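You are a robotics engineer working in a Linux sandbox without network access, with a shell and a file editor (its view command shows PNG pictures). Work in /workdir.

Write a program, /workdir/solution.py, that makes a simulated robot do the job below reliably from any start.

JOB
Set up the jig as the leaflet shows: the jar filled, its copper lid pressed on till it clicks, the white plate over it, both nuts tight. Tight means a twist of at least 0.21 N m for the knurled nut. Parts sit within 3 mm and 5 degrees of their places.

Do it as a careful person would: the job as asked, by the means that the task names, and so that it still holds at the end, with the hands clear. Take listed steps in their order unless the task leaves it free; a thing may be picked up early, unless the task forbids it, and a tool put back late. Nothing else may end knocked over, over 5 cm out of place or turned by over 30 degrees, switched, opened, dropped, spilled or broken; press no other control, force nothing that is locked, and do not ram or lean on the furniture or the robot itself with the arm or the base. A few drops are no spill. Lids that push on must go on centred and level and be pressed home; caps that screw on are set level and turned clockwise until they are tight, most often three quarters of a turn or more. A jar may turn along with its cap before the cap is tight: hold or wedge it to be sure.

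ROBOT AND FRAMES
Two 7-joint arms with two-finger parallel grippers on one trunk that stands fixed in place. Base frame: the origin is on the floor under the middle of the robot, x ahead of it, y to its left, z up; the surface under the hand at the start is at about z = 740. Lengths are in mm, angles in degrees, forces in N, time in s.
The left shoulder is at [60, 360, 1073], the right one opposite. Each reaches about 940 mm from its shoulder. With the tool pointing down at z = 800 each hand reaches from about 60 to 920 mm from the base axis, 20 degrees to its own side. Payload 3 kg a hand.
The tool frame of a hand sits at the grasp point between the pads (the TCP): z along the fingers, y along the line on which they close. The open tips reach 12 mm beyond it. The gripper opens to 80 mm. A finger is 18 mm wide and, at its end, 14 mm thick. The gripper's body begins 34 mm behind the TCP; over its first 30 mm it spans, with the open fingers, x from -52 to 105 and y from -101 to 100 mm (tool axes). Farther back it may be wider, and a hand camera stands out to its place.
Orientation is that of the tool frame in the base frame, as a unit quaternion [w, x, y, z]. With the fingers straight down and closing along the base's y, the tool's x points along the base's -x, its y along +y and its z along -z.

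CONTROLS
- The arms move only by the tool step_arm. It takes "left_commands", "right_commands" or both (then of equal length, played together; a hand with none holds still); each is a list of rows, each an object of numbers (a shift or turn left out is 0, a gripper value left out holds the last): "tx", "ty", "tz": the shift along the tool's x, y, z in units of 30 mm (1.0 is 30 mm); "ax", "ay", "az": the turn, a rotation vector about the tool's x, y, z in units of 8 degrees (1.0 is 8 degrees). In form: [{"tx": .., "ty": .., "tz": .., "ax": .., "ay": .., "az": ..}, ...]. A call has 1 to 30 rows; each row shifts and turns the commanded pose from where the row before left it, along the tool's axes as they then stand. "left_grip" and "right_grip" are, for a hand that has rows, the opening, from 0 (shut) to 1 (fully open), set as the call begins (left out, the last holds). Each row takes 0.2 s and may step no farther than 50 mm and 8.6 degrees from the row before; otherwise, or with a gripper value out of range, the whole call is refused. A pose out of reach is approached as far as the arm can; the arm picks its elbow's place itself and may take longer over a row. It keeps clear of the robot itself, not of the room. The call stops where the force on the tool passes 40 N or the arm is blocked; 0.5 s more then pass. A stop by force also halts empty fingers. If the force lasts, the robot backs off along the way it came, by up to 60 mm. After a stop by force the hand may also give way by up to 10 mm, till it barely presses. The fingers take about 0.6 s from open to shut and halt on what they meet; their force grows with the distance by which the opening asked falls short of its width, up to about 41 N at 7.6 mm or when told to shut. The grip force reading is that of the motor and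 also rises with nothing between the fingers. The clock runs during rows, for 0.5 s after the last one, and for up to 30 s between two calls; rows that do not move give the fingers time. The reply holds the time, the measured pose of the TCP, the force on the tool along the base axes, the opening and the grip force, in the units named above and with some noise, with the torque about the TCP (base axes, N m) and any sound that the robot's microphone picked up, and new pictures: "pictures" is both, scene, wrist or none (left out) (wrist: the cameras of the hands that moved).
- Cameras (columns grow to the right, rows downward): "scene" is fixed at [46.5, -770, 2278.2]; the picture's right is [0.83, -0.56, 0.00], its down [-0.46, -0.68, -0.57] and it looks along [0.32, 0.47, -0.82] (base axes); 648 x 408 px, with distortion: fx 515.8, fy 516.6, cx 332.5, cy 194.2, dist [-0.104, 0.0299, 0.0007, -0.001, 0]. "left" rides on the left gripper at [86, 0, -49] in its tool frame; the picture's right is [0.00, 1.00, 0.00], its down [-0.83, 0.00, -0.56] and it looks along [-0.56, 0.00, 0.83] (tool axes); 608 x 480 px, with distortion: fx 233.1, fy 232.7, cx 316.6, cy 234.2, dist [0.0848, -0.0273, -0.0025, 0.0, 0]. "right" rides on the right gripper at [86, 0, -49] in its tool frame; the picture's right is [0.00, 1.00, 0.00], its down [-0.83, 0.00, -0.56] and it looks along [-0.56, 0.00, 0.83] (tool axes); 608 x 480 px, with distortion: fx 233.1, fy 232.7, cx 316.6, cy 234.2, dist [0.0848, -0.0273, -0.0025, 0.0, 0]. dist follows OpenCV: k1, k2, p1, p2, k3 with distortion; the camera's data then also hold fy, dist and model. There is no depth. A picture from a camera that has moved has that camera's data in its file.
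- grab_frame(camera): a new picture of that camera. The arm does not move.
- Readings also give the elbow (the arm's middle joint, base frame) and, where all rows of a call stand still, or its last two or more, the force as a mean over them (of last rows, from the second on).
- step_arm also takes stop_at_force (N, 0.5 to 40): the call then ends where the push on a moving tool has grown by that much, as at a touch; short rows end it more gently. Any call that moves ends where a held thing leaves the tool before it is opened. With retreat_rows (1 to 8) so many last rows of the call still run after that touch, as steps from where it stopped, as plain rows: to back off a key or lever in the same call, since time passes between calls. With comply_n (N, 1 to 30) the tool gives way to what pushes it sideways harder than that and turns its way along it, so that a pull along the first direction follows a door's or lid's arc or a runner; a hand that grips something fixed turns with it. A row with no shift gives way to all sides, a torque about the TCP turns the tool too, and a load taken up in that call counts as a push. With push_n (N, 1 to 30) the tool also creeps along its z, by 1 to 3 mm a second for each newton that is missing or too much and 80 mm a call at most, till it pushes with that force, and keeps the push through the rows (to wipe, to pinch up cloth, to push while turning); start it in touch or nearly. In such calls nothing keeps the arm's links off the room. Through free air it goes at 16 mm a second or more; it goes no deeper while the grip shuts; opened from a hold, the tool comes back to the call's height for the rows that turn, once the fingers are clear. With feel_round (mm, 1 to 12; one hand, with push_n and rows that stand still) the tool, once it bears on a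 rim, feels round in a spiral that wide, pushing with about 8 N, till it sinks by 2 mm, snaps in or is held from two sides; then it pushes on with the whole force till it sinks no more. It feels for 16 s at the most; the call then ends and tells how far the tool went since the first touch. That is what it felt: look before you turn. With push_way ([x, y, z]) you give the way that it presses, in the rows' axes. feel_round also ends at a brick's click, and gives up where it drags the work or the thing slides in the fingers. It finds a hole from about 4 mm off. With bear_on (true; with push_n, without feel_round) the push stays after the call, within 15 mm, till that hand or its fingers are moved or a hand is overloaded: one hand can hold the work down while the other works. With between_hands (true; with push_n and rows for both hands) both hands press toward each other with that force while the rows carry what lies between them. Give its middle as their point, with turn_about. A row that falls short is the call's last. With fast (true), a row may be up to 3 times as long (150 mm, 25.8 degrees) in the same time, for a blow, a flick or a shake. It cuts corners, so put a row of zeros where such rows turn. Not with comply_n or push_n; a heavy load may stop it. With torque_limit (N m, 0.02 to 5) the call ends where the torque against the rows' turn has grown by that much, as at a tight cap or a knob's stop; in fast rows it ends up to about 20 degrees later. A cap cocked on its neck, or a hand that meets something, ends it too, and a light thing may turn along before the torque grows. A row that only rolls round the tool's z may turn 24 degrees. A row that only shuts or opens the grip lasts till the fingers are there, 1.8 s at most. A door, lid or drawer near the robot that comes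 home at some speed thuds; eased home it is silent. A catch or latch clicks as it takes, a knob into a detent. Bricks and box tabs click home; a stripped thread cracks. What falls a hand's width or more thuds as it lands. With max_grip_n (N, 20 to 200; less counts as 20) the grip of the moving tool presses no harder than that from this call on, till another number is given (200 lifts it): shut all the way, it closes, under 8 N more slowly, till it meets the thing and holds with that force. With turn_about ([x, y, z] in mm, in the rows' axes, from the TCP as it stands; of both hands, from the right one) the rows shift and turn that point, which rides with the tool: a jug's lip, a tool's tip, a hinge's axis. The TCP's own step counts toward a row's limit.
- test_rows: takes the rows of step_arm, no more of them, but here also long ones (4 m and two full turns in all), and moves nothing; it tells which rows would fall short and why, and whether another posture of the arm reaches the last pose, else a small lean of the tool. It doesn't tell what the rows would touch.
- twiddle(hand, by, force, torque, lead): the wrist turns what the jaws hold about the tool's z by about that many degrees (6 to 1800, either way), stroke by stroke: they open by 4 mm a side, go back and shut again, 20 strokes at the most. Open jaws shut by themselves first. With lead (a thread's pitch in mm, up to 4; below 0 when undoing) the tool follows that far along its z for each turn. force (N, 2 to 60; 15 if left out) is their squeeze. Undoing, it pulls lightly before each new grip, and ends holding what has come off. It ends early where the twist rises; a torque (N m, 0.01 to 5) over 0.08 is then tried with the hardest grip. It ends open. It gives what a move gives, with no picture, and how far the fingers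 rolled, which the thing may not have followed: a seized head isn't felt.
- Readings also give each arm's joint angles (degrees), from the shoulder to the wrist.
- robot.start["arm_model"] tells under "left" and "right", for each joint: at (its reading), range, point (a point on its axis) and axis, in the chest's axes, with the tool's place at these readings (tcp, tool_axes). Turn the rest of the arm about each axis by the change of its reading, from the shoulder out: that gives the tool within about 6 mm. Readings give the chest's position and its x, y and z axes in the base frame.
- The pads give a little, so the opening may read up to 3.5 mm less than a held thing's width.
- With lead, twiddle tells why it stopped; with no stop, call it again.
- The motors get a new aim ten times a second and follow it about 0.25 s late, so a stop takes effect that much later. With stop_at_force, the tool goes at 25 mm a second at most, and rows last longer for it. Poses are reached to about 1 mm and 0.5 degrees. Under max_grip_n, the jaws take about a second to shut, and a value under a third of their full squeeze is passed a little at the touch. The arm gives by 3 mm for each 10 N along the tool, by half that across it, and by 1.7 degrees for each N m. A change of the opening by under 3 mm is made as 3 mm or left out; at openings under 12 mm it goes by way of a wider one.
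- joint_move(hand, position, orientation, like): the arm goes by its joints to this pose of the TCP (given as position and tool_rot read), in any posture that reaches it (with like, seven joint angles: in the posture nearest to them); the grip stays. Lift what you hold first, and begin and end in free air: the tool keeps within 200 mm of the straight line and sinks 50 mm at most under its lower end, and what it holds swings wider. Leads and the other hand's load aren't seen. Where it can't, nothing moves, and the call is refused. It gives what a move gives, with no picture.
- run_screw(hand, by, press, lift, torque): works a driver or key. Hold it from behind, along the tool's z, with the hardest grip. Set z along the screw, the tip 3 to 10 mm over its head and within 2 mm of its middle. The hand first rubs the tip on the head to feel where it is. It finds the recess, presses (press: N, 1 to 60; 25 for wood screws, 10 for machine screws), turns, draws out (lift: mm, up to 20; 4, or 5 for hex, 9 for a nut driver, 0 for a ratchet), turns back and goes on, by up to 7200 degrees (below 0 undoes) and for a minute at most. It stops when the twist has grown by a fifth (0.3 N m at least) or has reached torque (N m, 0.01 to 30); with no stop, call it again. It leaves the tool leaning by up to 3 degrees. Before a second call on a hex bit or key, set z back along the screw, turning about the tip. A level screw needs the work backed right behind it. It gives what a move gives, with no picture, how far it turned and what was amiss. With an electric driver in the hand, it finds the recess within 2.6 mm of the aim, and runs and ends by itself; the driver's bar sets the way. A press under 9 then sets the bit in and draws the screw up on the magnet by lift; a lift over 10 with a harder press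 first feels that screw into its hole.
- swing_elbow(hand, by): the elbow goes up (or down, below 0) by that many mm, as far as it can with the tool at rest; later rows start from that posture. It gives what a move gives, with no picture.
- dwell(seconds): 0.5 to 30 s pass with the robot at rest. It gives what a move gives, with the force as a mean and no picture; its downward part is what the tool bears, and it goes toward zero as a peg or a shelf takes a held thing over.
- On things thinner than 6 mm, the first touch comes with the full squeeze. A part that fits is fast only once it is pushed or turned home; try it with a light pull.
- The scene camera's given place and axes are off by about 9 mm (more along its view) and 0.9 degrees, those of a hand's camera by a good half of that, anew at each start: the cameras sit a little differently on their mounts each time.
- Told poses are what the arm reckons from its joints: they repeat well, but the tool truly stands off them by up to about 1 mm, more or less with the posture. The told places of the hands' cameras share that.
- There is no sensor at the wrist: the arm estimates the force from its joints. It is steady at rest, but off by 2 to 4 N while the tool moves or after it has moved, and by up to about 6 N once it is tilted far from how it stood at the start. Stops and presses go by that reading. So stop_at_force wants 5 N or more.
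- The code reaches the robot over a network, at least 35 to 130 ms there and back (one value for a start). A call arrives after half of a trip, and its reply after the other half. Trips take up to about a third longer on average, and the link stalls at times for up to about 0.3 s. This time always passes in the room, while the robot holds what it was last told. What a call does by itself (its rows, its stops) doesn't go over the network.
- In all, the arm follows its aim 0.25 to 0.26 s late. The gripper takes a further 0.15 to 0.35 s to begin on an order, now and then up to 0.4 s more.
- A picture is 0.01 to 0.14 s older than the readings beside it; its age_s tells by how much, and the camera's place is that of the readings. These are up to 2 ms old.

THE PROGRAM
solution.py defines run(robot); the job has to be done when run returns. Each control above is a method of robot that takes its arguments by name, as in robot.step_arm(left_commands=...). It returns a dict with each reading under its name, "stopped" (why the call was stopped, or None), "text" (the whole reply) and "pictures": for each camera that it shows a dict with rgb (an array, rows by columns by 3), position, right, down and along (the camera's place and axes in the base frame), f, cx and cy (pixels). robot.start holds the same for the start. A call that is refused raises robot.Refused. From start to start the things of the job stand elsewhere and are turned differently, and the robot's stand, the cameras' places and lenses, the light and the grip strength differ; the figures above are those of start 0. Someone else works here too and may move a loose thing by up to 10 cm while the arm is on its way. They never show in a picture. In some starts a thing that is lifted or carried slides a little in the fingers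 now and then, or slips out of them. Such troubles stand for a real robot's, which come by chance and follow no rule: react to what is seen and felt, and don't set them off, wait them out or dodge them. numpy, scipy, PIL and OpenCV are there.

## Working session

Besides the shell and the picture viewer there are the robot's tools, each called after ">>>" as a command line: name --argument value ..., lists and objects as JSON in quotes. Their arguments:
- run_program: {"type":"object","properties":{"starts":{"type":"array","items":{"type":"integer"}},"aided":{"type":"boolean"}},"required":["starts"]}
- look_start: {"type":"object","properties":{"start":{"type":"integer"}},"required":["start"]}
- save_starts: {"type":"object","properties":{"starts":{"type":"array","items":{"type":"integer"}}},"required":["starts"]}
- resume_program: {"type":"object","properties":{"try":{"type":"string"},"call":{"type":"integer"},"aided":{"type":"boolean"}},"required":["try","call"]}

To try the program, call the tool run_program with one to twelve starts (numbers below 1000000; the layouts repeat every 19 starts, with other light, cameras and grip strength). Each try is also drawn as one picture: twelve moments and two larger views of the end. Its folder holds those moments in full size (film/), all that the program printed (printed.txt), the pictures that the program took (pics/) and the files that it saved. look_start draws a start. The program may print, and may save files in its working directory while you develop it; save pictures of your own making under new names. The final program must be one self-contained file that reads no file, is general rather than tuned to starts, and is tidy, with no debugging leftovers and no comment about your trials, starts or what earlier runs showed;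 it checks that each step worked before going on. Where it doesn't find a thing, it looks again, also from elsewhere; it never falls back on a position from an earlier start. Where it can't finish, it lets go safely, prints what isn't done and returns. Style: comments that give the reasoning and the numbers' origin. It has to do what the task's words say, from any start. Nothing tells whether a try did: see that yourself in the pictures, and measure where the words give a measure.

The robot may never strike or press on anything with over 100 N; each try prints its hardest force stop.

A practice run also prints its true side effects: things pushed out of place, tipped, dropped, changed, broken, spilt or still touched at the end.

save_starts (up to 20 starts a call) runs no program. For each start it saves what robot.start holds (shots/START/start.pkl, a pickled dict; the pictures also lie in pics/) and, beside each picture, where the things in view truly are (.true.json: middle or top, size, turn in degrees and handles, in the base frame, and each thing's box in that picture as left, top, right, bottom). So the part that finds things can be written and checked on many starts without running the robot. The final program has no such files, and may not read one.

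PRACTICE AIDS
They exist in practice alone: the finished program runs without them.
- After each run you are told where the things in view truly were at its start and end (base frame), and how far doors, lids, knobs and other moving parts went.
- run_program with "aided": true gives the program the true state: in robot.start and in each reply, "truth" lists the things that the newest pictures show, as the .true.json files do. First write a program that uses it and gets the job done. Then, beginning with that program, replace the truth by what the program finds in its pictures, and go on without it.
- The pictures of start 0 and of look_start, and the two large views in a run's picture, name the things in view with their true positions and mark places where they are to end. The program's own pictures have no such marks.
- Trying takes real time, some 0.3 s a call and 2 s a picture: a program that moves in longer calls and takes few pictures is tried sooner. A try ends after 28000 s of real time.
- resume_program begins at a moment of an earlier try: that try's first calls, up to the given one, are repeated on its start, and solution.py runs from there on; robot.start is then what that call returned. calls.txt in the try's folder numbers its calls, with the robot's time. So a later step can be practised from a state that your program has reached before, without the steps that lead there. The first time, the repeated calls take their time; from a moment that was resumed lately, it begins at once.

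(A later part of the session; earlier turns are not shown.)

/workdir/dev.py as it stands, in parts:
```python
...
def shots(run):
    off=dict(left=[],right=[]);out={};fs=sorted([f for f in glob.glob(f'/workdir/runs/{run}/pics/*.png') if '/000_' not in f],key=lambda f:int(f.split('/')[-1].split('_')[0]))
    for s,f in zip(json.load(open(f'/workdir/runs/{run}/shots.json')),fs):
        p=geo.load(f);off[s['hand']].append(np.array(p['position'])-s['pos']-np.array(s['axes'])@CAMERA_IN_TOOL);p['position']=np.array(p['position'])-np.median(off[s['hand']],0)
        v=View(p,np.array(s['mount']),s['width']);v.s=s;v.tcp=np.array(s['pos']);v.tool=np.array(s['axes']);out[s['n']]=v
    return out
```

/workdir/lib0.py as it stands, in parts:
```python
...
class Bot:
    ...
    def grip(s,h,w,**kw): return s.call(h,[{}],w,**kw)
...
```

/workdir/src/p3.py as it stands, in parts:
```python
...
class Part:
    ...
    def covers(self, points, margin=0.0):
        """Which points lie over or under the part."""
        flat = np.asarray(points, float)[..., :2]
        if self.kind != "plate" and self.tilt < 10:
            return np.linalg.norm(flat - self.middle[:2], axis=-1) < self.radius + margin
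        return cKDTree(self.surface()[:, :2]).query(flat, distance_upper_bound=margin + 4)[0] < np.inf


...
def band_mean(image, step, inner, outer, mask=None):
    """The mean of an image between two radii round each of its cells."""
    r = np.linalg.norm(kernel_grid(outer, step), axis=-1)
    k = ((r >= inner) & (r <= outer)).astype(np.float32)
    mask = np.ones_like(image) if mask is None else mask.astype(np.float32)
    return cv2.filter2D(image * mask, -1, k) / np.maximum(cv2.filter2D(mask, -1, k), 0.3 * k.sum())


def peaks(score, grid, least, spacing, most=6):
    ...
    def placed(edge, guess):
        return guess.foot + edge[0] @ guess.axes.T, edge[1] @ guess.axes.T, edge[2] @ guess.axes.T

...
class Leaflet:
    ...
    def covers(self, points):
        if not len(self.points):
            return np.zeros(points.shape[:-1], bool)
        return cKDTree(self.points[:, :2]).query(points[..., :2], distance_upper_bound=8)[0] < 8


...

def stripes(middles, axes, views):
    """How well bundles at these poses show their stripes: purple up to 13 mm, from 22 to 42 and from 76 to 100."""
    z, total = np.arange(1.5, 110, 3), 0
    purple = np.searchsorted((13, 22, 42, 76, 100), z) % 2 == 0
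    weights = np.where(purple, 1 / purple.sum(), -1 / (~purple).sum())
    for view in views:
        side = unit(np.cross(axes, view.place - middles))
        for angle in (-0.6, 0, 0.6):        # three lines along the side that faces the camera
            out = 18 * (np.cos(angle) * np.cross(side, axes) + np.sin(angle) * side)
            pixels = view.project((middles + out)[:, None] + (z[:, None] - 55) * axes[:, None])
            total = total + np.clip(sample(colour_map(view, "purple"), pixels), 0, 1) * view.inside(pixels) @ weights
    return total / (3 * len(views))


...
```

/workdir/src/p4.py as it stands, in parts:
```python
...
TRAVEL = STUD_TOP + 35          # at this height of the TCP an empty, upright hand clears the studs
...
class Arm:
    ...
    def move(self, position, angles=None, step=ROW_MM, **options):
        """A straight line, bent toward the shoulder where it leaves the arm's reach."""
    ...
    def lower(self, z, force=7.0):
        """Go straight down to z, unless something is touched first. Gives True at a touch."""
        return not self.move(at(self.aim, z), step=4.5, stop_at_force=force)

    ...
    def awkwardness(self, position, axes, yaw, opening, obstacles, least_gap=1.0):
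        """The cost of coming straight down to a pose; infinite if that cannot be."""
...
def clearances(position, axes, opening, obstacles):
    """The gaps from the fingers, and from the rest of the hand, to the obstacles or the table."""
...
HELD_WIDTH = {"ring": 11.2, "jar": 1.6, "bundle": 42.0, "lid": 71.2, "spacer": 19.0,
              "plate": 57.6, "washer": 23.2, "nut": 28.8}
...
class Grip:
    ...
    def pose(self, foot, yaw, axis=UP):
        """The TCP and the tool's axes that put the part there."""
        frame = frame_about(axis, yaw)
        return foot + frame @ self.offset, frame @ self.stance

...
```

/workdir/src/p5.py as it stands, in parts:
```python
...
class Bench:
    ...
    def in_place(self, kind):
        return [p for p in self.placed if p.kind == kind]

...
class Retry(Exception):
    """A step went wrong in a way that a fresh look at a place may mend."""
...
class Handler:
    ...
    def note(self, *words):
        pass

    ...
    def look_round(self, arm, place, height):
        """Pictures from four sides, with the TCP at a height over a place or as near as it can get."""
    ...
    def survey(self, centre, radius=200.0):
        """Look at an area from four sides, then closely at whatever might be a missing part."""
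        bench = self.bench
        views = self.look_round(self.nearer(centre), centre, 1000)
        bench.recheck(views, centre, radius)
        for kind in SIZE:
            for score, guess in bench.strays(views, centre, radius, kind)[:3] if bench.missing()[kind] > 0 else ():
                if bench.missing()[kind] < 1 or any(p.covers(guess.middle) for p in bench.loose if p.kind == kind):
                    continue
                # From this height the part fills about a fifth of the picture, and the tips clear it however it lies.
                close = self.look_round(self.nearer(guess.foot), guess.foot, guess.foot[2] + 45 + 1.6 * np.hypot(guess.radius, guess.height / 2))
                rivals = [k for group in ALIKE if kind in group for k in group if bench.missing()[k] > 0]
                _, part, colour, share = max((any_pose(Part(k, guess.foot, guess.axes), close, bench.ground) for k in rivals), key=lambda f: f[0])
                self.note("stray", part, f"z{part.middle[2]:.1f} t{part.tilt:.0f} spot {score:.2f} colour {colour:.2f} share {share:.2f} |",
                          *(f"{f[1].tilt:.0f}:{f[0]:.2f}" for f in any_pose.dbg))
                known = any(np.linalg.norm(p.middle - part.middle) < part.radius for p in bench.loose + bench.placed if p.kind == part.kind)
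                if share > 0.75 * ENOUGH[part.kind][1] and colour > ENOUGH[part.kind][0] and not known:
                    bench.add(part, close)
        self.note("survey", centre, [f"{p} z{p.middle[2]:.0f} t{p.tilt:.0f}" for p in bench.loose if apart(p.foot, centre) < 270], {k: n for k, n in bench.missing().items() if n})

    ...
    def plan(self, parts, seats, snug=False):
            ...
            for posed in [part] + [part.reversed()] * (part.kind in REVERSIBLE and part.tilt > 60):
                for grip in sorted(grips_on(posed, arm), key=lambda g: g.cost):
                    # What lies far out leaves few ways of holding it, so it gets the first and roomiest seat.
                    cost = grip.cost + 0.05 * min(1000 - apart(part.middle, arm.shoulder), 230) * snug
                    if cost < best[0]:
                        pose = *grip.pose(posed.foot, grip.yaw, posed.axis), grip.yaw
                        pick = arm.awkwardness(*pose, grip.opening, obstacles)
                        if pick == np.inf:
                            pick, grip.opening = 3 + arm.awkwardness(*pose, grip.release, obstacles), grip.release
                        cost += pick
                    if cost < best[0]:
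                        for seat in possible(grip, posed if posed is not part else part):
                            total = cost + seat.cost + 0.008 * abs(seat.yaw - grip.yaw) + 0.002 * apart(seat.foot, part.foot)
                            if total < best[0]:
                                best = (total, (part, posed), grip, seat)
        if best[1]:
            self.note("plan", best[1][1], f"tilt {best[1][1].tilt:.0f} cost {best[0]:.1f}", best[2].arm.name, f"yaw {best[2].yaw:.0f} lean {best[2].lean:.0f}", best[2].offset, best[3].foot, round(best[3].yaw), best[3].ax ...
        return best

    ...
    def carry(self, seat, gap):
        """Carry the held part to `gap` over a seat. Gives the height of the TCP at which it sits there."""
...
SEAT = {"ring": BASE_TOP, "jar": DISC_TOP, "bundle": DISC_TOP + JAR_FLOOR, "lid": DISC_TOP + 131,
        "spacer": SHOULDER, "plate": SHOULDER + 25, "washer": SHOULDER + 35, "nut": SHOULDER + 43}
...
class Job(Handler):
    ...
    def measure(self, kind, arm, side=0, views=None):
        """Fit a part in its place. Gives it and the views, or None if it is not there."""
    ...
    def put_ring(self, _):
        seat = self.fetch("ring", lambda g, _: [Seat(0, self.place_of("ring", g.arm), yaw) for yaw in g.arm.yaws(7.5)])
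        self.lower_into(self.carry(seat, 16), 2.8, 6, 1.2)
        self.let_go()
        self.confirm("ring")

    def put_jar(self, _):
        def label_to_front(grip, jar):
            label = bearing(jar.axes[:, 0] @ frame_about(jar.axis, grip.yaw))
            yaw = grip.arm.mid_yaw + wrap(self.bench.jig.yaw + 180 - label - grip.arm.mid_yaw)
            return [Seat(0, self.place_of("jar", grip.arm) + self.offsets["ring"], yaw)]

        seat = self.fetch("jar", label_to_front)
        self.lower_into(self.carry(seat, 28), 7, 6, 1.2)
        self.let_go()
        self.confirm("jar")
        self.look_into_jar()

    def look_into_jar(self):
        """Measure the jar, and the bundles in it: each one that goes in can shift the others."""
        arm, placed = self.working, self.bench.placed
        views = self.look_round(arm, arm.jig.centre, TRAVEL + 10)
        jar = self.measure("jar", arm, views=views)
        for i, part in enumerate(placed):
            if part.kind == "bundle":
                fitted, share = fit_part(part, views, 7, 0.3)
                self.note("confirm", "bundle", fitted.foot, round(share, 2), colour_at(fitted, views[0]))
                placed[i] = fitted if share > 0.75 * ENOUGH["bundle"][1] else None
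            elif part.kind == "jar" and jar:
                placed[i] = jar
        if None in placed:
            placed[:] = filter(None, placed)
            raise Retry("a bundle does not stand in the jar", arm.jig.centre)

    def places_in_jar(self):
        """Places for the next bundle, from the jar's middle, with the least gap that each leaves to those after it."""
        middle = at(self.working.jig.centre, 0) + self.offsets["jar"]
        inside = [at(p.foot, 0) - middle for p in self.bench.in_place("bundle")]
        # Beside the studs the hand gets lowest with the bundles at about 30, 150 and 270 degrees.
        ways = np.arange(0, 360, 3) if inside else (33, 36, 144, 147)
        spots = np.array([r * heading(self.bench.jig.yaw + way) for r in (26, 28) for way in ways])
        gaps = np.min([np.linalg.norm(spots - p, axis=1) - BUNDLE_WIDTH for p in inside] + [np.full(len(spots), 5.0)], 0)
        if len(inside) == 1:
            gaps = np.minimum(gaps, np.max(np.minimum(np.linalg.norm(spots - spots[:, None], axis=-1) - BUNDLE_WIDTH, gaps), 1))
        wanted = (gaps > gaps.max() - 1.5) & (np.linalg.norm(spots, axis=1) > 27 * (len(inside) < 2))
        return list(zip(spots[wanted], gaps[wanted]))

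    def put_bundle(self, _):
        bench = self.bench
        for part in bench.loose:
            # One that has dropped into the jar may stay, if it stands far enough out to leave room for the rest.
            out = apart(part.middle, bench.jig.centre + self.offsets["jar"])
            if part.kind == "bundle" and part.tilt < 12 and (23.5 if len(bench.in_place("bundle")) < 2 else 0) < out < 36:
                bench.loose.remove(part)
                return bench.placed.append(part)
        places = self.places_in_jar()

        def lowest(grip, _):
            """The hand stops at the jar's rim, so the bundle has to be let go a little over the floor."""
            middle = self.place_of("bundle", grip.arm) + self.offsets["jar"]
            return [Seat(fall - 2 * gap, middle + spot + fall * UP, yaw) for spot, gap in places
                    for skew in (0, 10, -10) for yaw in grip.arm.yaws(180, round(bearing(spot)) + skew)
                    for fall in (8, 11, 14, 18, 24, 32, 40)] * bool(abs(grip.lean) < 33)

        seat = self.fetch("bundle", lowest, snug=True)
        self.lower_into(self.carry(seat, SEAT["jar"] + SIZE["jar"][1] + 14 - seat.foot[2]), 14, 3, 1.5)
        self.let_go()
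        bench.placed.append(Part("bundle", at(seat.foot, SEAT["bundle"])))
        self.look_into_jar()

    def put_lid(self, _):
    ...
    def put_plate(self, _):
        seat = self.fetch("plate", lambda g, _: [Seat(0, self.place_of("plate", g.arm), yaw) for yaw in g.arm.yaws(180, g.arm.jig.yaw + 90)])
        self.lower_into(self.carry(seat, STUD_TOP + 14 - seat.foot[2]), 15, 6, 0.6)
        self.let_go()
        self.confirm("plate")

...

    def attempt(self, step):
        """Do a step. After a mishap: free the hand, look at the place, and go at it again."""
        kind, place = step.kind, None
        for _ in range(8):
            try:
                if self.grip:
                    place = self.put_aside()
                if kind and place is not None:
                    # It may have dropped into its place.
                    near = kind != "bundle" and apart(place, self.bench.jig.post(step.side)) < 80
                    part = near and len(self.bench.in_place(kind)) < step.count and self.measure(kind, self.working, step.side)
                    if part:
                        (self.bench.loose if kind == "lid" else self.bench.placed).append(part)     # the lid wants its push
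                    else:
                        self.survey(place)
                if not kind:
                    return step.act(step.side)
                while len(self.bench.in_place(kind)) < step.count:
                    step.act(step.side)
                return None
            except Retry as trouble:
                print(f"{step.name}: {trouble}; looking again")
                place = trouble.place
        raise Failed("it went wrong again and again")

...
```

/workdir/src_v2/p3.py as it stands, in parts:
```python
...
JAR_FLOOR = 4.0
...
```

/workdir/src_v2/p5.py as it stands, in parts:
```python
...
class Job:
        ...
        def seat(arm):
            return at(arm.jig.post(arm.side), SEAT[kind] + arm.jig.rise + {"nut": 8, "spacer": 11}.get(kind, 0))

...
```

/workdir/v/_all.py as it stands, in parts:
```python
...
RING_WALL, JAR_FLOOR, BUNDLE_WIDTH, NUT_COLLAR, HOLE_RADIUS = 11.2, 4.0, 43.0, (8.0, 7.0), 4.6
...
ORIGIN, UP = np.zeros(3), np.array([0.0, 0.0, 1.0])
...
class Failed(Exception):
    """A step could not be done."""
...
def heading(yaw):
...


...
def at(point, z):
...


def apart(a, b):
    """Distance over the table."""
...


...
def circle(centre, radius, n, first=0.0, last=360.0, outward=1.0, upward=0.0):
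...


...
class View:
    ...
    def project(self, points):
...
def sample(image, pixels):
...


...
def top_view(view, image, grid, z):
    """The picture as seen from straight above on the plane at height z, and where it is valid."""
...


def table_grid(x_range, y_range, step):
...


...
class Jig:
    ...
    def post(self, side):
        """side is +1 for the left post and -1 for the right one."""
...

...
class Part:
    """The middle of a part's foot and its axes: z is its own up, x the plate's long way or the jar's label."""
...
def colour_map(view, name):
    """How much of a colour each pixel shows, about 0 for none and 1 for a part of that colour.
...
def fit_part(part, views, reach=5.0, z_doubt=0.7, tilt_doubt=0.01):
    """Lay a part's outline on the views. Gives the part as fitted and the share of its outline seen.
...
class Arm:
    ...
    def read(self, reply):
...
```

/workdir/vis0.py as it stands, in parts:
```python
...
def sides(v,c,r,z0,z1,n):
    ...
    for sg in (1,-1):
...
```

View /workdir/v/a.png

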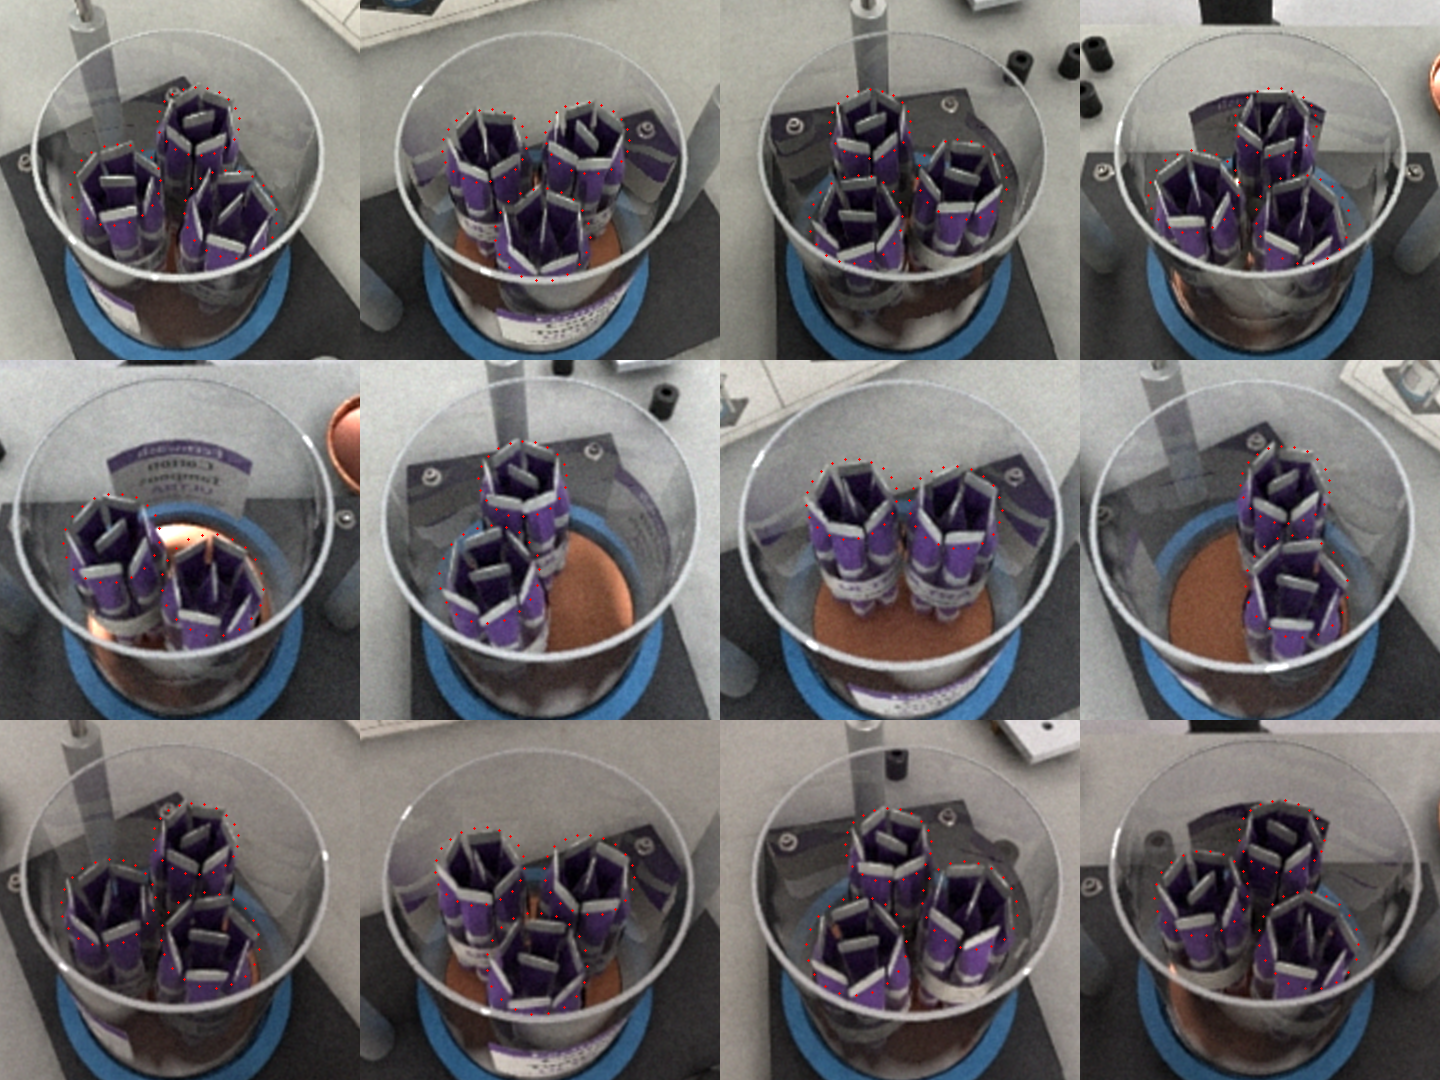

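```bash
cd /workdir && awk '$1>=540 && $1<=935' runs/025_start5/log.txt | grep -v "stray\|survey\|TRUE" | cut -c1-170 | head -40; awk '/^586/,/^932/' runs/025_start5/log.txt | grep -A1 "stray\|survey" | cut -c1-150| head -12; grep "stopped" runs/025_start2/log.txt | cut -c1-150; cat > t28.py <<'E'
from dev import *
import re
def top(p,V):
    pts=p+np.vstack([circle(95*UP,r,16)[0] for r in (8,14)])
    return np.array([np.clip(sample(colour_map(v,'purple'),v.project(pts)),0,1).mean() for v in V])
for s in (1,2,3,4,5,6):
    run=f'025_start{s}'; S=shots(run); L=open(f'runs/{run}/log.txt').read()
    ns=sorted({int(m) for m in re.findall(r'(\d+) confirm jar .* 4\n',L)})[:4]
    for n in ns:
        V=[S[k] for k in sorted(S) if k<=n][-4:]
        T=np.unique([t[1] for v in V for t in v.s['truth'] if 'bundle' in t[0] and apart(t[1],(740,50))<40],axis=0).reshape(-1,3)
        absent=[at((740,50),760)+28*heading(w) for w in range(0,360,15)]; absent=[a for a in absent if all(apart(a,t)>40 for t in T)]
        print(s,n,[round(float(top(at(t,760),V).min()),2) for t in T],'absent',round(float(max([top(a,V).min() for a in absent],default=0)),2),[np.round(fit_part(Part('bundle',at(t,760)+(2,-2,0)),V,7,.3)[0].foot-t,1)[:2].tolist() for t in T])
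    del S
E
python t28.py
```

```text
540 grip 42.6 [675.4 428.3 852.1] [0.1 0.9 0.6]
540 way 28 top 0 high rows 9
546 caught [754.1  63.8 981.9] 102.7
586 PRINT bundle 2: the bundle did not go in; looking again
587 way 31 top 160 high rows 10
902 plan bundle at (766, 64) tilt 0 cost 28.4 left yaw -98 lean 0 [ -4.   0. 111.] [760.1  66.9 777.5] 39 [0. 0. 1.]
905 look 0 [766.3  63.5 815.5] 0.35 0.35
909 look 1 [766.4  63.6 815.5] 0.38 0.56
911 look 2 [766.3  63.7 815.4] 0.35 0.35
916 grip 45.3 [767.7  67.4 873.3] [ 2.2 -0.6  2.4]
916 way 25 top 0 high rows 24
921 touch [758.   64.3 890.4] -0.0 [-0.3  1.5  3.6]
932 confirm jar [-0.1  0.6 -0.1] 0.0 0.21 4
932 confirm bundle [747.   26.4 760. ] 0.11 0.0259413
932 confirm bundle [760.6  66.8 760. ] 0.14 0.23367243
932 PRINT bundle 2: a bundle does not stand in the jar; looking again
618 stray bundle at (710, 414) z795.0 t0 spot 0.56 colour 0.56 share 0.62 | 0:1.00 90:0.46 1:1.06
      TRUE [(744, 26, 815, 0), (710, 414, 795, 0), (766, 64, 815, 0)]
618 survey [706.4 409.1 876.7] ['lid at (621, 214) z747 t0', 'bundle at (710, 414) z795 t0'] {'bundle': 1}
      TRUE [(744, 26, 815, 0), (710, 414, 795, 0), (766, 64, 815, 0)]
642 stray bundle at (710, 414) z795.0 t0 spot 0.36 colour 0.55 share 0.56 | 0:1.11 89:0.42 1:1.10
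      TRUE [(744, 26, 815, 0), (710, 414, 795, 0), (766, 64, 815, 0)]
658 stray bundle at (710, 414) z795.0 t0 spot 0.29 colour 0.55 share 0.53 | 0:1.07 90:0.48 1:1.05
      TRUE [(744, 26, 815, 0), (710, 414, 795, 0), (766, 64, 815, 0)]
674 stray bundle at (709, 414) z795.0 t0 spot 0.26 colour 0.58 share 0.59 | 0:1.15 90:0.50 1:1.11
      TRUE [(744, 26, 815, 0), (710, 414, 795, 0), (766, 64, 815, 0)]
674 survey [629.8 310.    0. ] ['lid at (621, 214) z747 t0', 'bundle at (710, 414) z795 t0'] {'bundle': 1}
      TRUE [(744, 26, 815, 0), (710, 414, 795, 0), (766, 64, 815, 0)]
      55 ['stopped in row 5 (right hand): the force on the tool passed its limit at 40 N (the readings are from after the stop)']
1 93 [] absent 0.01 []
1 121 [0.53] absent 0.02 [[-0.9, 0.1]]
1 145 [0.46, 0.52] absent 0.01 [[-0.9, -0.5], [-0.9, 0.3]]
1 171 [0.5, 0.46, 0.54] absent 0.0 [[-0.0, -1.0], [-1.6, -0.5], [-0.5, 0.4]]
2 91 [] absent 0.0 []
2 120 [0.49] absent 0.02 [[-0.8, -0.5]]
2 150 [0.58, 0.47] absent 0.02 [[-0.7, -0.7], [-1.0, -0.7]]
2 320 [0.59, 0.53, 0.54] absent 0.0 [[3.0, -4.2], [0.4, -1.9], [-0.5, -0.0]]
3 94 [] absent 0.0 []
3 123 [0.49] absent 0.02 [[-0.0, 0.3]]
3 150 [0.45, 0.5] absent 0.01 [[0.6, -0.2], [-0.2, 0.0]]
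3 179 [0.48, 0.45, 0.53] absent 0.0 [[0.9, -0.3], [0.5, -0.3], [-0.5, -0.5]]
4 98 [] absent 0.0 []
4 123 [0.46] absent 0.01 [[0.4, -0.3]]
4 184 [0.5, 0.46] absent 0.0 [[0.5, -1.0], [-0.1, -0.8]]
4 208 [0.54, 0.49, 0.5] absent 0.0 [[-2.0, -1.0], [1.1, -2.7], [-0.0, -0.4]]
5 92 [] absent 0.0 []
5 122 [0.5] absent 0.02 [[-0.2, 0.5]]
5 148 [0.45, 0.54] absent 0.0 [[-0.0, -0.6], [-1.1, -1.5]]
5 932 [0.49] absent 0.02 [[3.8, 0.3]]
6 96 [] absent 0.0 []
6 122 [0.55] absent 0.02 [[0.8, -0.3]]
6 151 [0.49, 0.57] absent 0.0 [[0.9, -1.6], [0.6, -0.8]]
6 174 [0.57, 0.44, 0.55] absent 0.0 [[-2.5, -0.0], [-0.6, 1.1], [0.2, -0.7]]
```

```bash
cd /workdir && sed -n 2,22p runs/025_start2/log.txt | cut -c1-170; grep -h "INHAND" runs/025*/log.txt | cut -c1-130; grep "^5[3-8] " runs/025_start2/joints.txt
```

```text
38 plan ring at (828, -162) tilt 0 cost 0.6 right yaw 68 lean -0 [ 0.  61.4 17.8] [739.2  50.2 751.7] 68 [0. 0. 1.]
40 look 0 [ 827.7 -161.7  749.4] 0.96 0.96
44 look 1 [ 827.8 -161.1  749.1] 0.89 0.83
46 look 2 [ 828.  -161.1  749. ] 0.85 0.76
51 grip 11.3 [ 771.  -137.5  758. ] [-1.   1.   1.5]
51 way 20 top 10 high rows 0
53 INHAND ring [739.4  50.1 776.1] seen [-0.1  0.6 -0.2] 0.3 0.62 true off [-0.2  0.3 -0.1] tilt 0
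      55 ['stopped in row 5 (right hand): the force on the tool passed its limit at 40 N (the readings are from after the stop)']
55 touch [683.2  73.3 770.1] -0.2 [-1.2  1.3  1.9]
60 confirm ring [-0.2  0.4  0.2] 0.0 0.58 2
      TRUE [(739, 50, 761, 0)]
60 == the jar
60 plan jar at (797, 249) tilt 0 cost 0.7 left yaw -60 lean -0 [  0.  -53.5 134. ] [738.9  50.3 754.8] -75 [0. 0. 1.]
64 look 0 [796.9 248.6 811.3] 0.7 0.69
66 look 1 [796.8 248.7 811.7] 0.62 0.54
68 look 2 [796.8 248.7 811.8] 0.59 0.48
73 grip 2.1 [750.8 222.3 875.1] [0.7 0.5 1.2]
73 way 13 top 0 high rows 0
75 INHAND jar [738.9  50.4 854.2] seen [ 2.5 -2.3 -0.2] 1.3 0.6 true off [ 0.2 -1.  -0.2] tilt 1
78 touch [687.   36.6 890.7] 2.1 [-1.5  0.6  1.3]
83 confirm jar [-0.7  1.2  0.7] 0.0 0.71 2
51 INHAND ring [738.7  50.4 776.6] seen [ 0.2 -0.2  0. ] 0.7 0.75 true off [-0.4 -0.3 -0.6] tilt 0
75 INHAND jar [739.4  50.7 855.2] seen [ 0.8 -1.6 -0. ] 0.7 0.58 true off [-0.4 -0.3 -0.2] tilt 1
53 INHAND ring [739.4  50.1 776.1] seen [-0.1  0.6 -0.2] 0.3 0.62 true off [-0.2  0.3 -0.1] tilt 0
75 INHAND jar [738.9  50.4 854.2] seen [ 2.5 -2.3 -0.2] 1.3 0.6 true off [ 0.2 -1.  -0.2] tilt 1
53 INHAND ring [740.5  50.2 776.5] seen [ 0.8  1.2 -6.6] 1.5 0.85 true off [ 0.6  0.7 -7.5] tilt 1
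79 INHAND jar [740.8  51.4 854.3] seen [ 2.  -1.2 -0.2] 0.6 0.63 true off [ 0.7 -1.4 -1.3] tilt 1
53 INHAND ring [738.1  50.7 775.8] seen [-0.3  0.6  0.5] 0.4 0.82 true off [-0.5 -1.   0.2] tilt 0
80 INHAND jar [740.   49.6 855. ] seen [-0.6 -0.9 -0.1] 0.4 0.5 true off [ 0.5 -0.2 -2. ] tilt 1
53 INHAND ring [739.9  49.8 777.5] seen [-0.3  1.   0.6] 0.7 0.79 true off [0.2 0.  0.5] tilt 0
74 INHAND jar [739.1  51.5 854.4] seen [ 2.1 -0.4 -3.6] 1.1 0.48 true off [ 0.2 -1.2 -1.4] tilt 1
55 INHAND ring [739.5  50.2 777.1] seen [ 0.3  0.4 -0.3] 0.4 0.78 true off [ 0.9 -0.2 -0.1] tilt 0
81 INHAND jar [739.7  49.7 854.8] seen [ 0.3 -2.6 -1.1] 0.9 0.56 true off [-0.3 -0.7 -2.8] tilt 1
54 step_arm -16 9 0 106 0 65 -16 641 520 1080 | 23 62 18 66 -19 55 -24 683 73 786
55 step_arm -16 9 0 106 0 65 -16 641 520 1080 | 24 64 17 65 -19 54 -25 683 73 770
56 step_arm -16 9 0 106 0 65 -16 641 520 1080 | 24 64 17 65 -19 54 -25 683 73 770
57 step_arm -16 9 0 106 0 65 -16 641 520 1080 | 23 61 18 66 -18 56 -25 683 73 795
```

```bash
cd /workdir && python - <<'E'
p='src/p5.py'; s=open(p).read()
def rep(a,b,n=1):
    global s
    assert s.count(a)>=1,a
    s=s.replace(a,b) if n==0 else s.replace(a,b,n)
def between(a,b,new):
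    global s
    i=s.index(a); j=s.index(b,i); s=s[:i]+new+s[j:]
between('''    def look_into_jar(self):''','''    def places_in_jar''','''    def look_into_jar(self):
        """Measure the jar and see which bundles stand in it: each one that goes in can shift the others."""
        arm, bench = self.working, self.bench
        views = self.look_round(arm, arm.jig.centre, TRAVEL + 10)
        jar = self.measure("jar", arm, views=views)
        if not jar:
            raise Failed("the jar does not stand in the ring")
        bench.placed = [p for p in bench.placed if p.kind not in ("jar", "bundle")] + [jar]
        bench.loose = [p for p in bench.loose if not jar.covers(p.middle)]
        bundles = bundles_in(jar, views)
        self.note("confirm", "bundles", [b.foot for b in bundles])
        for bundle in bundles:      # one that has dropped into the middle leaves no room for the rest
            (bench.placed if len(bundles) == 3 or apart(bundle.foot, jar.foot) > 20 else bench.loose).append(bundle)

''')
between('''        bench = self.bench
        for part in bench.loose:
            # One that has dropped''','''        places = self.places_in_jar()''','')
rep('''        bench.placed.append(Part("bundle", at(seat.foot, SEAT["bundle"])))
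        self.look_into_jar()
''','''        self.look_into_jar()
        if len(self.bench.in_place("bundle")) <= before:
            raise Retry("the bundle does not stand in the jar", seat.foot)
''')
rep('''        places = self.places_in_jar()
''','''        places, before = self.places_in_jar(), len(self.bench.in_place("bundle"))
''')
between('''                if kind and place is not None:''','''                if not kind:''','''                if kind and place is not None and not self.dropped_in(step, place):
                    self.survey(place)
''')
rep('''    def attempt(self, step):''','''    def dropped_in(self, step, place):
        """Whether a part that was lost near its place has fallen into it."""
        bench = self.bench
        if apart(place, bench.jig.post(step.side)) < 90:
            if step.kind == "bundle":
                self.look_into_jar()
            elif len(bench.in_place(step.kind)) < step.count:
                part = self.measure(step.kind, self.working, step.side)
                if part:    # the lid still wants its push
                    (bench.loose if step.kind == "lid" else bench.placed).append(part)
        return len(bench.in_place(step.kind)) >= step.count

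    def attempt(self, step):''')
rep('''                            pick, grip.opening = 3 + arm.awkwardness(*pose, grip.release, obstacles), grip.release
''','''                            pick, grip.opening = 3 + arm.awkwardness(*pose, grip.release, obstacles), grip.release
                        if clearances(*pose[:2], HELD_WIDTH[part.kind], obstacles)[0] < 0:     # they would close on something else too
                            pick = np.inf
''')
rep("self.carry(seat, 16), 2.8, 6, 1.2","self.carry(seat, 16), 2.8, 4, 1.2"); rep("self.carry(seat, 28), 7, 6, 1.2","self.carry(seat, 28), 7, 4, 1.2")
rep("seat.foot[2]), 15, 6, 0.6)","seat.foot[2]), 15, 4, 0.6)")
open(p,'w').write(s)
p='src/p4.py'; s=open(p).read()
rep('''        return not self.move(at(self.aim, z), step=4.5, stop_at_force=force)''','''        return not self.move(at(self.aim, z), step=4.5 if self.aim[2] - z > 40 else 3.2, stop_at_force=force)''')
open(p,'w').write(s)
p='src/p3.py'; s=open(p).read()
rep('''def stripes(''','''def bundles_in(jar, views):
    """The bundles that stand in a jar. They hide each other, so they are told by tops that are purple from all sides."""
    step, floor = 1.0, jar.foot[2] + JAR_FLOOR
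    grid = table_grid(*[(c - 55, c + 55) for c in jar.foot[:2]], step)
    tops = np.min([band_mean(top_view(v, np.clip(colour_map(v, "purple"), 0, 1), grid, floor + 95)[0], step, 0, 20) for v in views], 0)
    found = []
    # The top of a bundle scores 0.4 to 0.5, an empty place next to nothing.
    for score, spot in peaks(tops * jar.covers(grid, -18), grid, 0.27, BUNDLE_WIDTH - 6, 3):
        found.append(fit_part(Part("bundle", at(spot, floor)), views, 4, 0.3)[0])
        found[-1].dbg = score, spot
    return found


def stripes(''')
open(p,'w').write(s)
E
cat > t28.py <<'E'
from dev import *
import re
for s in (1,2,3,4,5,6):
    run=f'025_start{s}'; S=shots(run); L=open(f'runs/{run}/log.txt').read()
    ns=sorted({int(m) for m in re.findall(r'(\d+) confirm jar .* 4\n',L)})[:4]
    for n in ns:
        V=[S[k] for k in sorted(S) if k<=n][-4:]
        T=np.unique([t[1] for v in V for t in v.s['truth'] if 'bundle' in t[0] and apart(t[1],(740,50))<40],axis=0).reshape(-1,3)
        B=bundles_in(Part('jar',(740,50,756)),V)
        f=lambda p:np.round(p[:2]-min(T,key=lambda t:apart(t,p))[:2],1).tolist()
        print(s,n,len(T),len(B),[(round(b.dbg[0],2),f(b.dbg[1]),f(b.foot)) for b in B])
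    del S
E
python t28.py
```

```text
1 93 0 0 []
1 121 1 1 [(0.6, [-2.0, 2.0], [-0.9, 0.1])]
1 145 2 2 [(0.64, [-1.0, 1.0], [-1.1, -0.5]), (0.6, [-3.0, 1.0], [-0.8, 0.3])]
1 171 3 3 [(0.64, [-1.0, 2.0], [-1.7, 2.3]), (0.63, [-2.0, 1.0], [-0.6, 0.4]), (0.61, [-1.0, 2.0], [-2.8, 3.6])]
2 91 0 0 []
2 120 1 1 [(0.6, [-2.0, -1.0], [-0.8, -0.5])]
2 150 2 2 [(0.63, [0.0, 0.0], [-0.7, -0.8]), (0.61, [-3.0, -1.0], [-1.0, -0.7])]
2 320 3 3 [(0.65, [1.0, -1.0], [-1.1, -0.5]), (0.63, [-2.0, 1.0], [-0.4, 2.0]), (0.63, [-3.0, -1.0], [-1.2, -0.5])]
3 94 0 0 []
3 123 1 1 [(0.55, [-1.0, 2.0], [-0.0, 0.3])]
3 150 2 2 [(0.63, [-1.0, 1.0], [0.7, -0.2]), (0.57, [-2.0, 2.0], [-0.2, 0.0])]
3 179 3 3 [(0.63, [1.0, 2.0], [0.1, 0.7]), (0.62, [-1.0, 1.0], [0.3, 0.1]), (0.58, [-2.0, 1.0], [-0.6, -0.4])]
4 98 0 0 []
4 123 1 1 [(0.61, [0.0, 1.0], [0.4, -0.3])]
4 184 2 2 [(0.62, [0.0, 1.0], [0.5, -1.0]), (0.6, [1.0, -1.0], [-0.1, -0.8])]
4 208 3 3 [(0.63, [1.0, 1.0], [-2.5, -0.2]), (0.63, [0.0, 0.0], [-0.1, -0.4]), (0.61, [0.0, 1.0], [0.2, 0.6])]
5 92 0 0 []
5 122 1 1 [(0.63, [-2.0, 1.0], [-0.2, 0.5])]
5 148 2 2 [(0.64, [-2.0, 1.0], [0.0, 1.0]), (0.63, [1.0, 1.0], [-0.0, -0.6])]
5 932 1 1 [(0.51, [1.0, 0.0], [1.6, -0.6])]
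6 96 0 0 []
6 122 1 1 [(0.62, [0.0, 1.0], [0.8, -0.3])]
6 151 2 2 [(0.65, [-1.0, 0.0], [0.6, -0.8]), (0.63, [0.0, 1.0], [0.5, -1.2])]
6 174 3 3 [(0.64, [0.0, 1.0], [-2.5, 0.0]), (0.62, [-1.0, -1.0], [0.2, -0.7]), (0.6, [0.0, 2.0], [-0.5, 1.4])]
```

```bash
cd /workdir && python - <<'E'
p='src/p3.py'; s=open(p).read()
a=s.index("    found = []\n    # The top of a bundle"); b=s.index("def stripes(")
s=s[:a]+'''    spots = peaks(tops * jar.covers(grid, -18), grid, 0.35, BUNDLE_WIDTH - 6, 3)    # a top scores about 0.6
    return [fit_part(Part("bundle", at(spot, floor)), views, 4, 0.3)[0] for _, spot in spots]


'''+s[b:]
open(p,'w').write(s)
E
sh build.sh; python t11.py 1 4 7
```

```text
Traceback (most recent call last):
  File "/workdir/t11.py", line 20, in <module>
    for n,k,st,side in J.steps():
        ^^^^^^^^^^^
ValueError: too many values to unpack (expected 4)
```

>>> run_program --starts '[1,2,4,5]' --aided true

```text
start 1: the program ran to its end; ended at 326 s after 192 calls; force stops 0; side effects: none; picture: runs/026_start1/film.png
truly, at the start (base frame, mm): nest ring middle [810.0, -155.0, 749.0], turned -86.0 degrees; sample jar middle [801.0, 234.0, 811.0], turned -65.0 degrees; white hold-down plate middle [597.0, -220.0, 759.0], turned -79.0 degrees; sample bundle middle [631.0, 399.0, 795.0], turned -124.0 degrees; sample bundle middle [715.0, 376.0, 795.0], turned -60.0 degrees; sample bundle middle [922.0, 371.0, 795.0], turned -25.0 degrees; black spacer middle [652.0, -16.0, 752.0], turned -77.0 degrees; thick washer middle [683.0, -289.0, 744.0], turned -87.0 degrees; black spacer middle [708.0, -120.0, 752.0], turned -92.0 degrees; thick washer middle [704.0, -355.0, 744.0], turned -60.0 degrees; copper sample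 lid middle [634.0, 245.0, 747.0], turned -97.0 degrees; knurled nut middle [741.0, -300.0, 748.0], turned -55.0 degrees; knurled nut middle [894.0, -308.0, 748.0], turned -90.0 degrees; plate rest middle [597.0, -220.0, 747.0], turned -79.0 degrees
truly, at the end (base frame, mm): nest ring middle [740.0, 50.0, 761.0], turned -86.0 degrees; sample jar middle [739.0, 49.0, 827.0], turned -90.0 degrees; white hold-down plate middle [597.0, -220.0, 759.0], turned -79.0 degrees; sample bundle middle [745.0, 20.0, 815.0], turned -129.0 degrees; sample bundle middle [760.0, 63.0, 815.0], turned -86.0 degrees; sample bundle middle [942.0, 295.0, 762.0], turned 19.0 degrees; black spacer middle [652.0, -16.0, 752.0], turned -77.0 degrees; thick washer middle [683.0, -289.0, 744.0], turned -87.0 degrees; black spacer middle [708.0, -120.0, 752.0], turned -92.0 degrees; thick washer middle [704.0, -355.0, 744.0], turned -60.0 degrees; copper sample lid middle [634.0, 245.0, 747.0], turned -97.0 degrees; knurled nut middle [741.0, -300.0, 748.0], turned -55.0 degrees; knurled nut middle [894.0, -308.0, 748.0], turned -90.0 degrees
136 bundle 2: the bundle slipped from the fingers; looking again
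190 Stopped: the hand cannot get at the bundle at (940, 294). Not done: bundle 3, the lid, truing up the jar, the right spacer, the left spacer, the plate, the right washer, the left washer, the right nut, the left nut, running down the right nut, running down the left nut, tightening the right nut, tightening the left nut.

start 2: the program ran to its end; ended at 1546 s after 512 calls; force stops 0; side effects: none; picture: runs/026_start2/film.png
truly, at the start (base frame, mm): nest ring middle [828.0, -162.0, 749.0], turned -99.0 degrees; sample jar middle [797.0, 249.0, 811.0], turned -75.0 degrees; white hold-down plate middle [577.0, -127.0, 759.0], turned -87.0 degrees; sample bundle middle [621.0, 377.0, 795.0], turned -92.0 degrees; sample bundle middle [641.0, 447.0, 795.0], turned -86.0 degrees; sample bundle middle [718.0, 457.0, 795.0], turned -27.0 degrees; black spacer middle [650.0, -78.0, 752.0], turned -102.0 degrees; thick washer middle [655.0, -257.0, 744.0], turned -108.0 degrees; black spacer middle [712.0, -127.0, 752.0], turned -58.0 degrees; thick washer middle [811.0, -306.0, 744.0], turned -86.0 degrees; copper sample lid middle [606.0, 211.0, 747.0], turned -94.0 degrees; knurled nut middle [735.0, -326.0, 748.0], turned -84.0 degrees; knurled nut middle [857.0, -311.0, 748.0], turned -80.0 degrees; plate rest middle [577.0, -127.0, 747.0], turned -87.0 degrees
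truly, at the end (base frame, mm): nest ring middle [739.0, 50.0, 761.0], turned -102.0 degrees; sample jar middle [740.0, 51.0, 827.0], turned -91.0 degrees; white hold-down plate middle [740.0, 50.0, 907.0], turned -90.0 degrees; sample bundle middle [737.0, 26.0, 815.0], turned -35.0 degrees; thick washer middle [740.0, -45.0, 916.0], turned -108.0 degrees; thick washer middle [740.0, 146.0, 916.0], turned -87.0 degrees; copper sample lid middle [740.0, 51.0, 894.0], turned -107.0 degrees; knurled nut middle [740.0, -45.0, 929.0], turned -114.0 degrees; knurled nut middle [740.0, 145.0, 929.0], turned -104.0 degrees
163 bundle 3: the bundle slipped from the fingers; looking again
510 Stopped: the nut keeps turning. Not done: tightening the left nut.

start 4: the program ran to its end; ended at 1710 s after 526 calls; force stops 0; side effects: none; picture: runs/026_start4/film.png
truly, at the start (base frame, mm): nest ring middle [829.0, -141.0, 749.0], turned -109.0 degrees; sample jar middle [814.0, 287.0, 811.0], turned -78.0 degrees; white hold-down plate middle [603.0, -188.0, 759.0], turned -87.0 degrees; sample bundle middle [631.0, 460.0, 795.0], turned -101.0 degrees; sample bundle middle [708.0, 466.0, 795.0], turned -87.0 degrees; sample bundle middle [817.0, 430.0, 795.0], turned -25.0 degrees; black spacer middle [651.0, -25.0, 752.0], turned -70.0 degrees; thick washer middle [736.0, -267.0, 744.0], turned -80.0 degrees; black spacer middle [669.0, -159.0, 752.0], turned -89.0 degrees; thick washer middle [687.0, -259.0, 744.0], turned -93.0 degrees; copper sample lid middle [647.0, 327.0, 747.0], turned -61.0 degrees; knurled nut middle [881.0, -288.0, 748.0], turned -99.0 degrees; knurled nut middle [804.0, -273.0, 748.0], turned -59.0 degrees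; plate rest middle [603.0, -188.0, 747.0], turned -87.0 degrees
truly, at the end (base frame, mm): nest ring middle [740.0, 49.0, 761.0], turned -109.0 degrees; sample jar middle [739.0, 50.0, 827.0], turned -89.0 degrees; white hold-down plate middle [740.0, 50.0, 907.0], turned -90.0 degrees; sample bundle middle [740.0, 28.0, 815.0], turned -95.0 degrees; sample bundle middle [717.0, 68.0, 815.0], turned -85.0 degrees; thick washer middle [740.0, 145.0, 916.0], turned -80.0 degrees; thick washer middle [740.0, -45.0, 916.0], turned -94.0 degrees; copper sample lid middle [739.0, 50.0, 894.0], turned -59.0 degrees; knurled nut middle [740.0, 145.0, 929.0], turned 170.0 degrees; knurled nut middle [740.0, -45.0, 929.0], turned -89.0 degrees
404 the left nut: the nut slipped from the fingers; looking again

start 5: the program ran to its end; ended at 1330 s after 517 calls; force stops 0; side effects: none; picture: runs/026_start5/film.png
truly, at the start (base frame, mm): nest ring middle [809.0, -205.0, 749.0], turned -88.0 degrees; sample jar middle [794.0, 259.0, 811.0], turned -68.0 degrees; white hold-down plate middle [615.0, -253.0, 759.0], turned -89.0 degrees; sample bundle middle [594.0, 379.0, 795.0], turned -130.0 degrees; sample bundle middle [679.0, 434.0, 795.0], turned -70.0 degrees; sample bundle middle [840.0, 394.0, 795.0], turned -59.0 degrees; black spacer middle [614.0, -95.0, 752.0], turned -91.0 degrees; thick washer middle [703.0, -244.0, 744.0], turned -75.0 degrees; black spacer middle [683.0, -158.0, 752.0], turned -78.0 degrees; thick washer middle [696.0, -334.0, 744.0], turned -95.0 degrees; copper sample lid middle [621.0, 214.0, 747.0], turned -75.0 degrees; knurled nut middle [749.0, -349.0, 748.0], turned -104.0 degrees; knurled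 nut middle [933.0, -261.0, 748.0], turned -113.0 degrees; plate rest middle [615.0, -253.0, 747.0], turned -89.0 degrees
truly, at the end (base frame, mm): nest ring middle [740.0, 51.0, 761.0], turned -90.0 degrees; sample jar middle [740.0, 50.0, 827.0], turned -90.0 degrees; white hold-down plate middle [740.0, 49.0, 907.0], turned -90.0 degrees; sample bundle middle [715.0, 63.0, 815.0], turned -134.0 degrees; sample bundle middle [746.0, 24.0, 815.0], turned -57.0 degrees; sample bundle middle [763.0, 67.0, 815.0], turned -85.0 degrees; thick washer middle [740.0, -45.0, 916.0], turned -75.0 degrees; thick washer middle [740.0, 145.0, 916.0], turned -96.0 degrees; copper sample lid middle [740.0, 50.0, 894.0], turned -71.0 degrees; knurled nut middle [740.0, -45.0, 929.0], turned -130.0 degrees; knurled nut middle [740.0, 145.0, 929.0], turned -153.0 degrees; plate rest middle [615.0, -253.0, 747.0], turned -89.0 degrees
44 the ring: the ring at (809, -205) is not where it was; looking again
```

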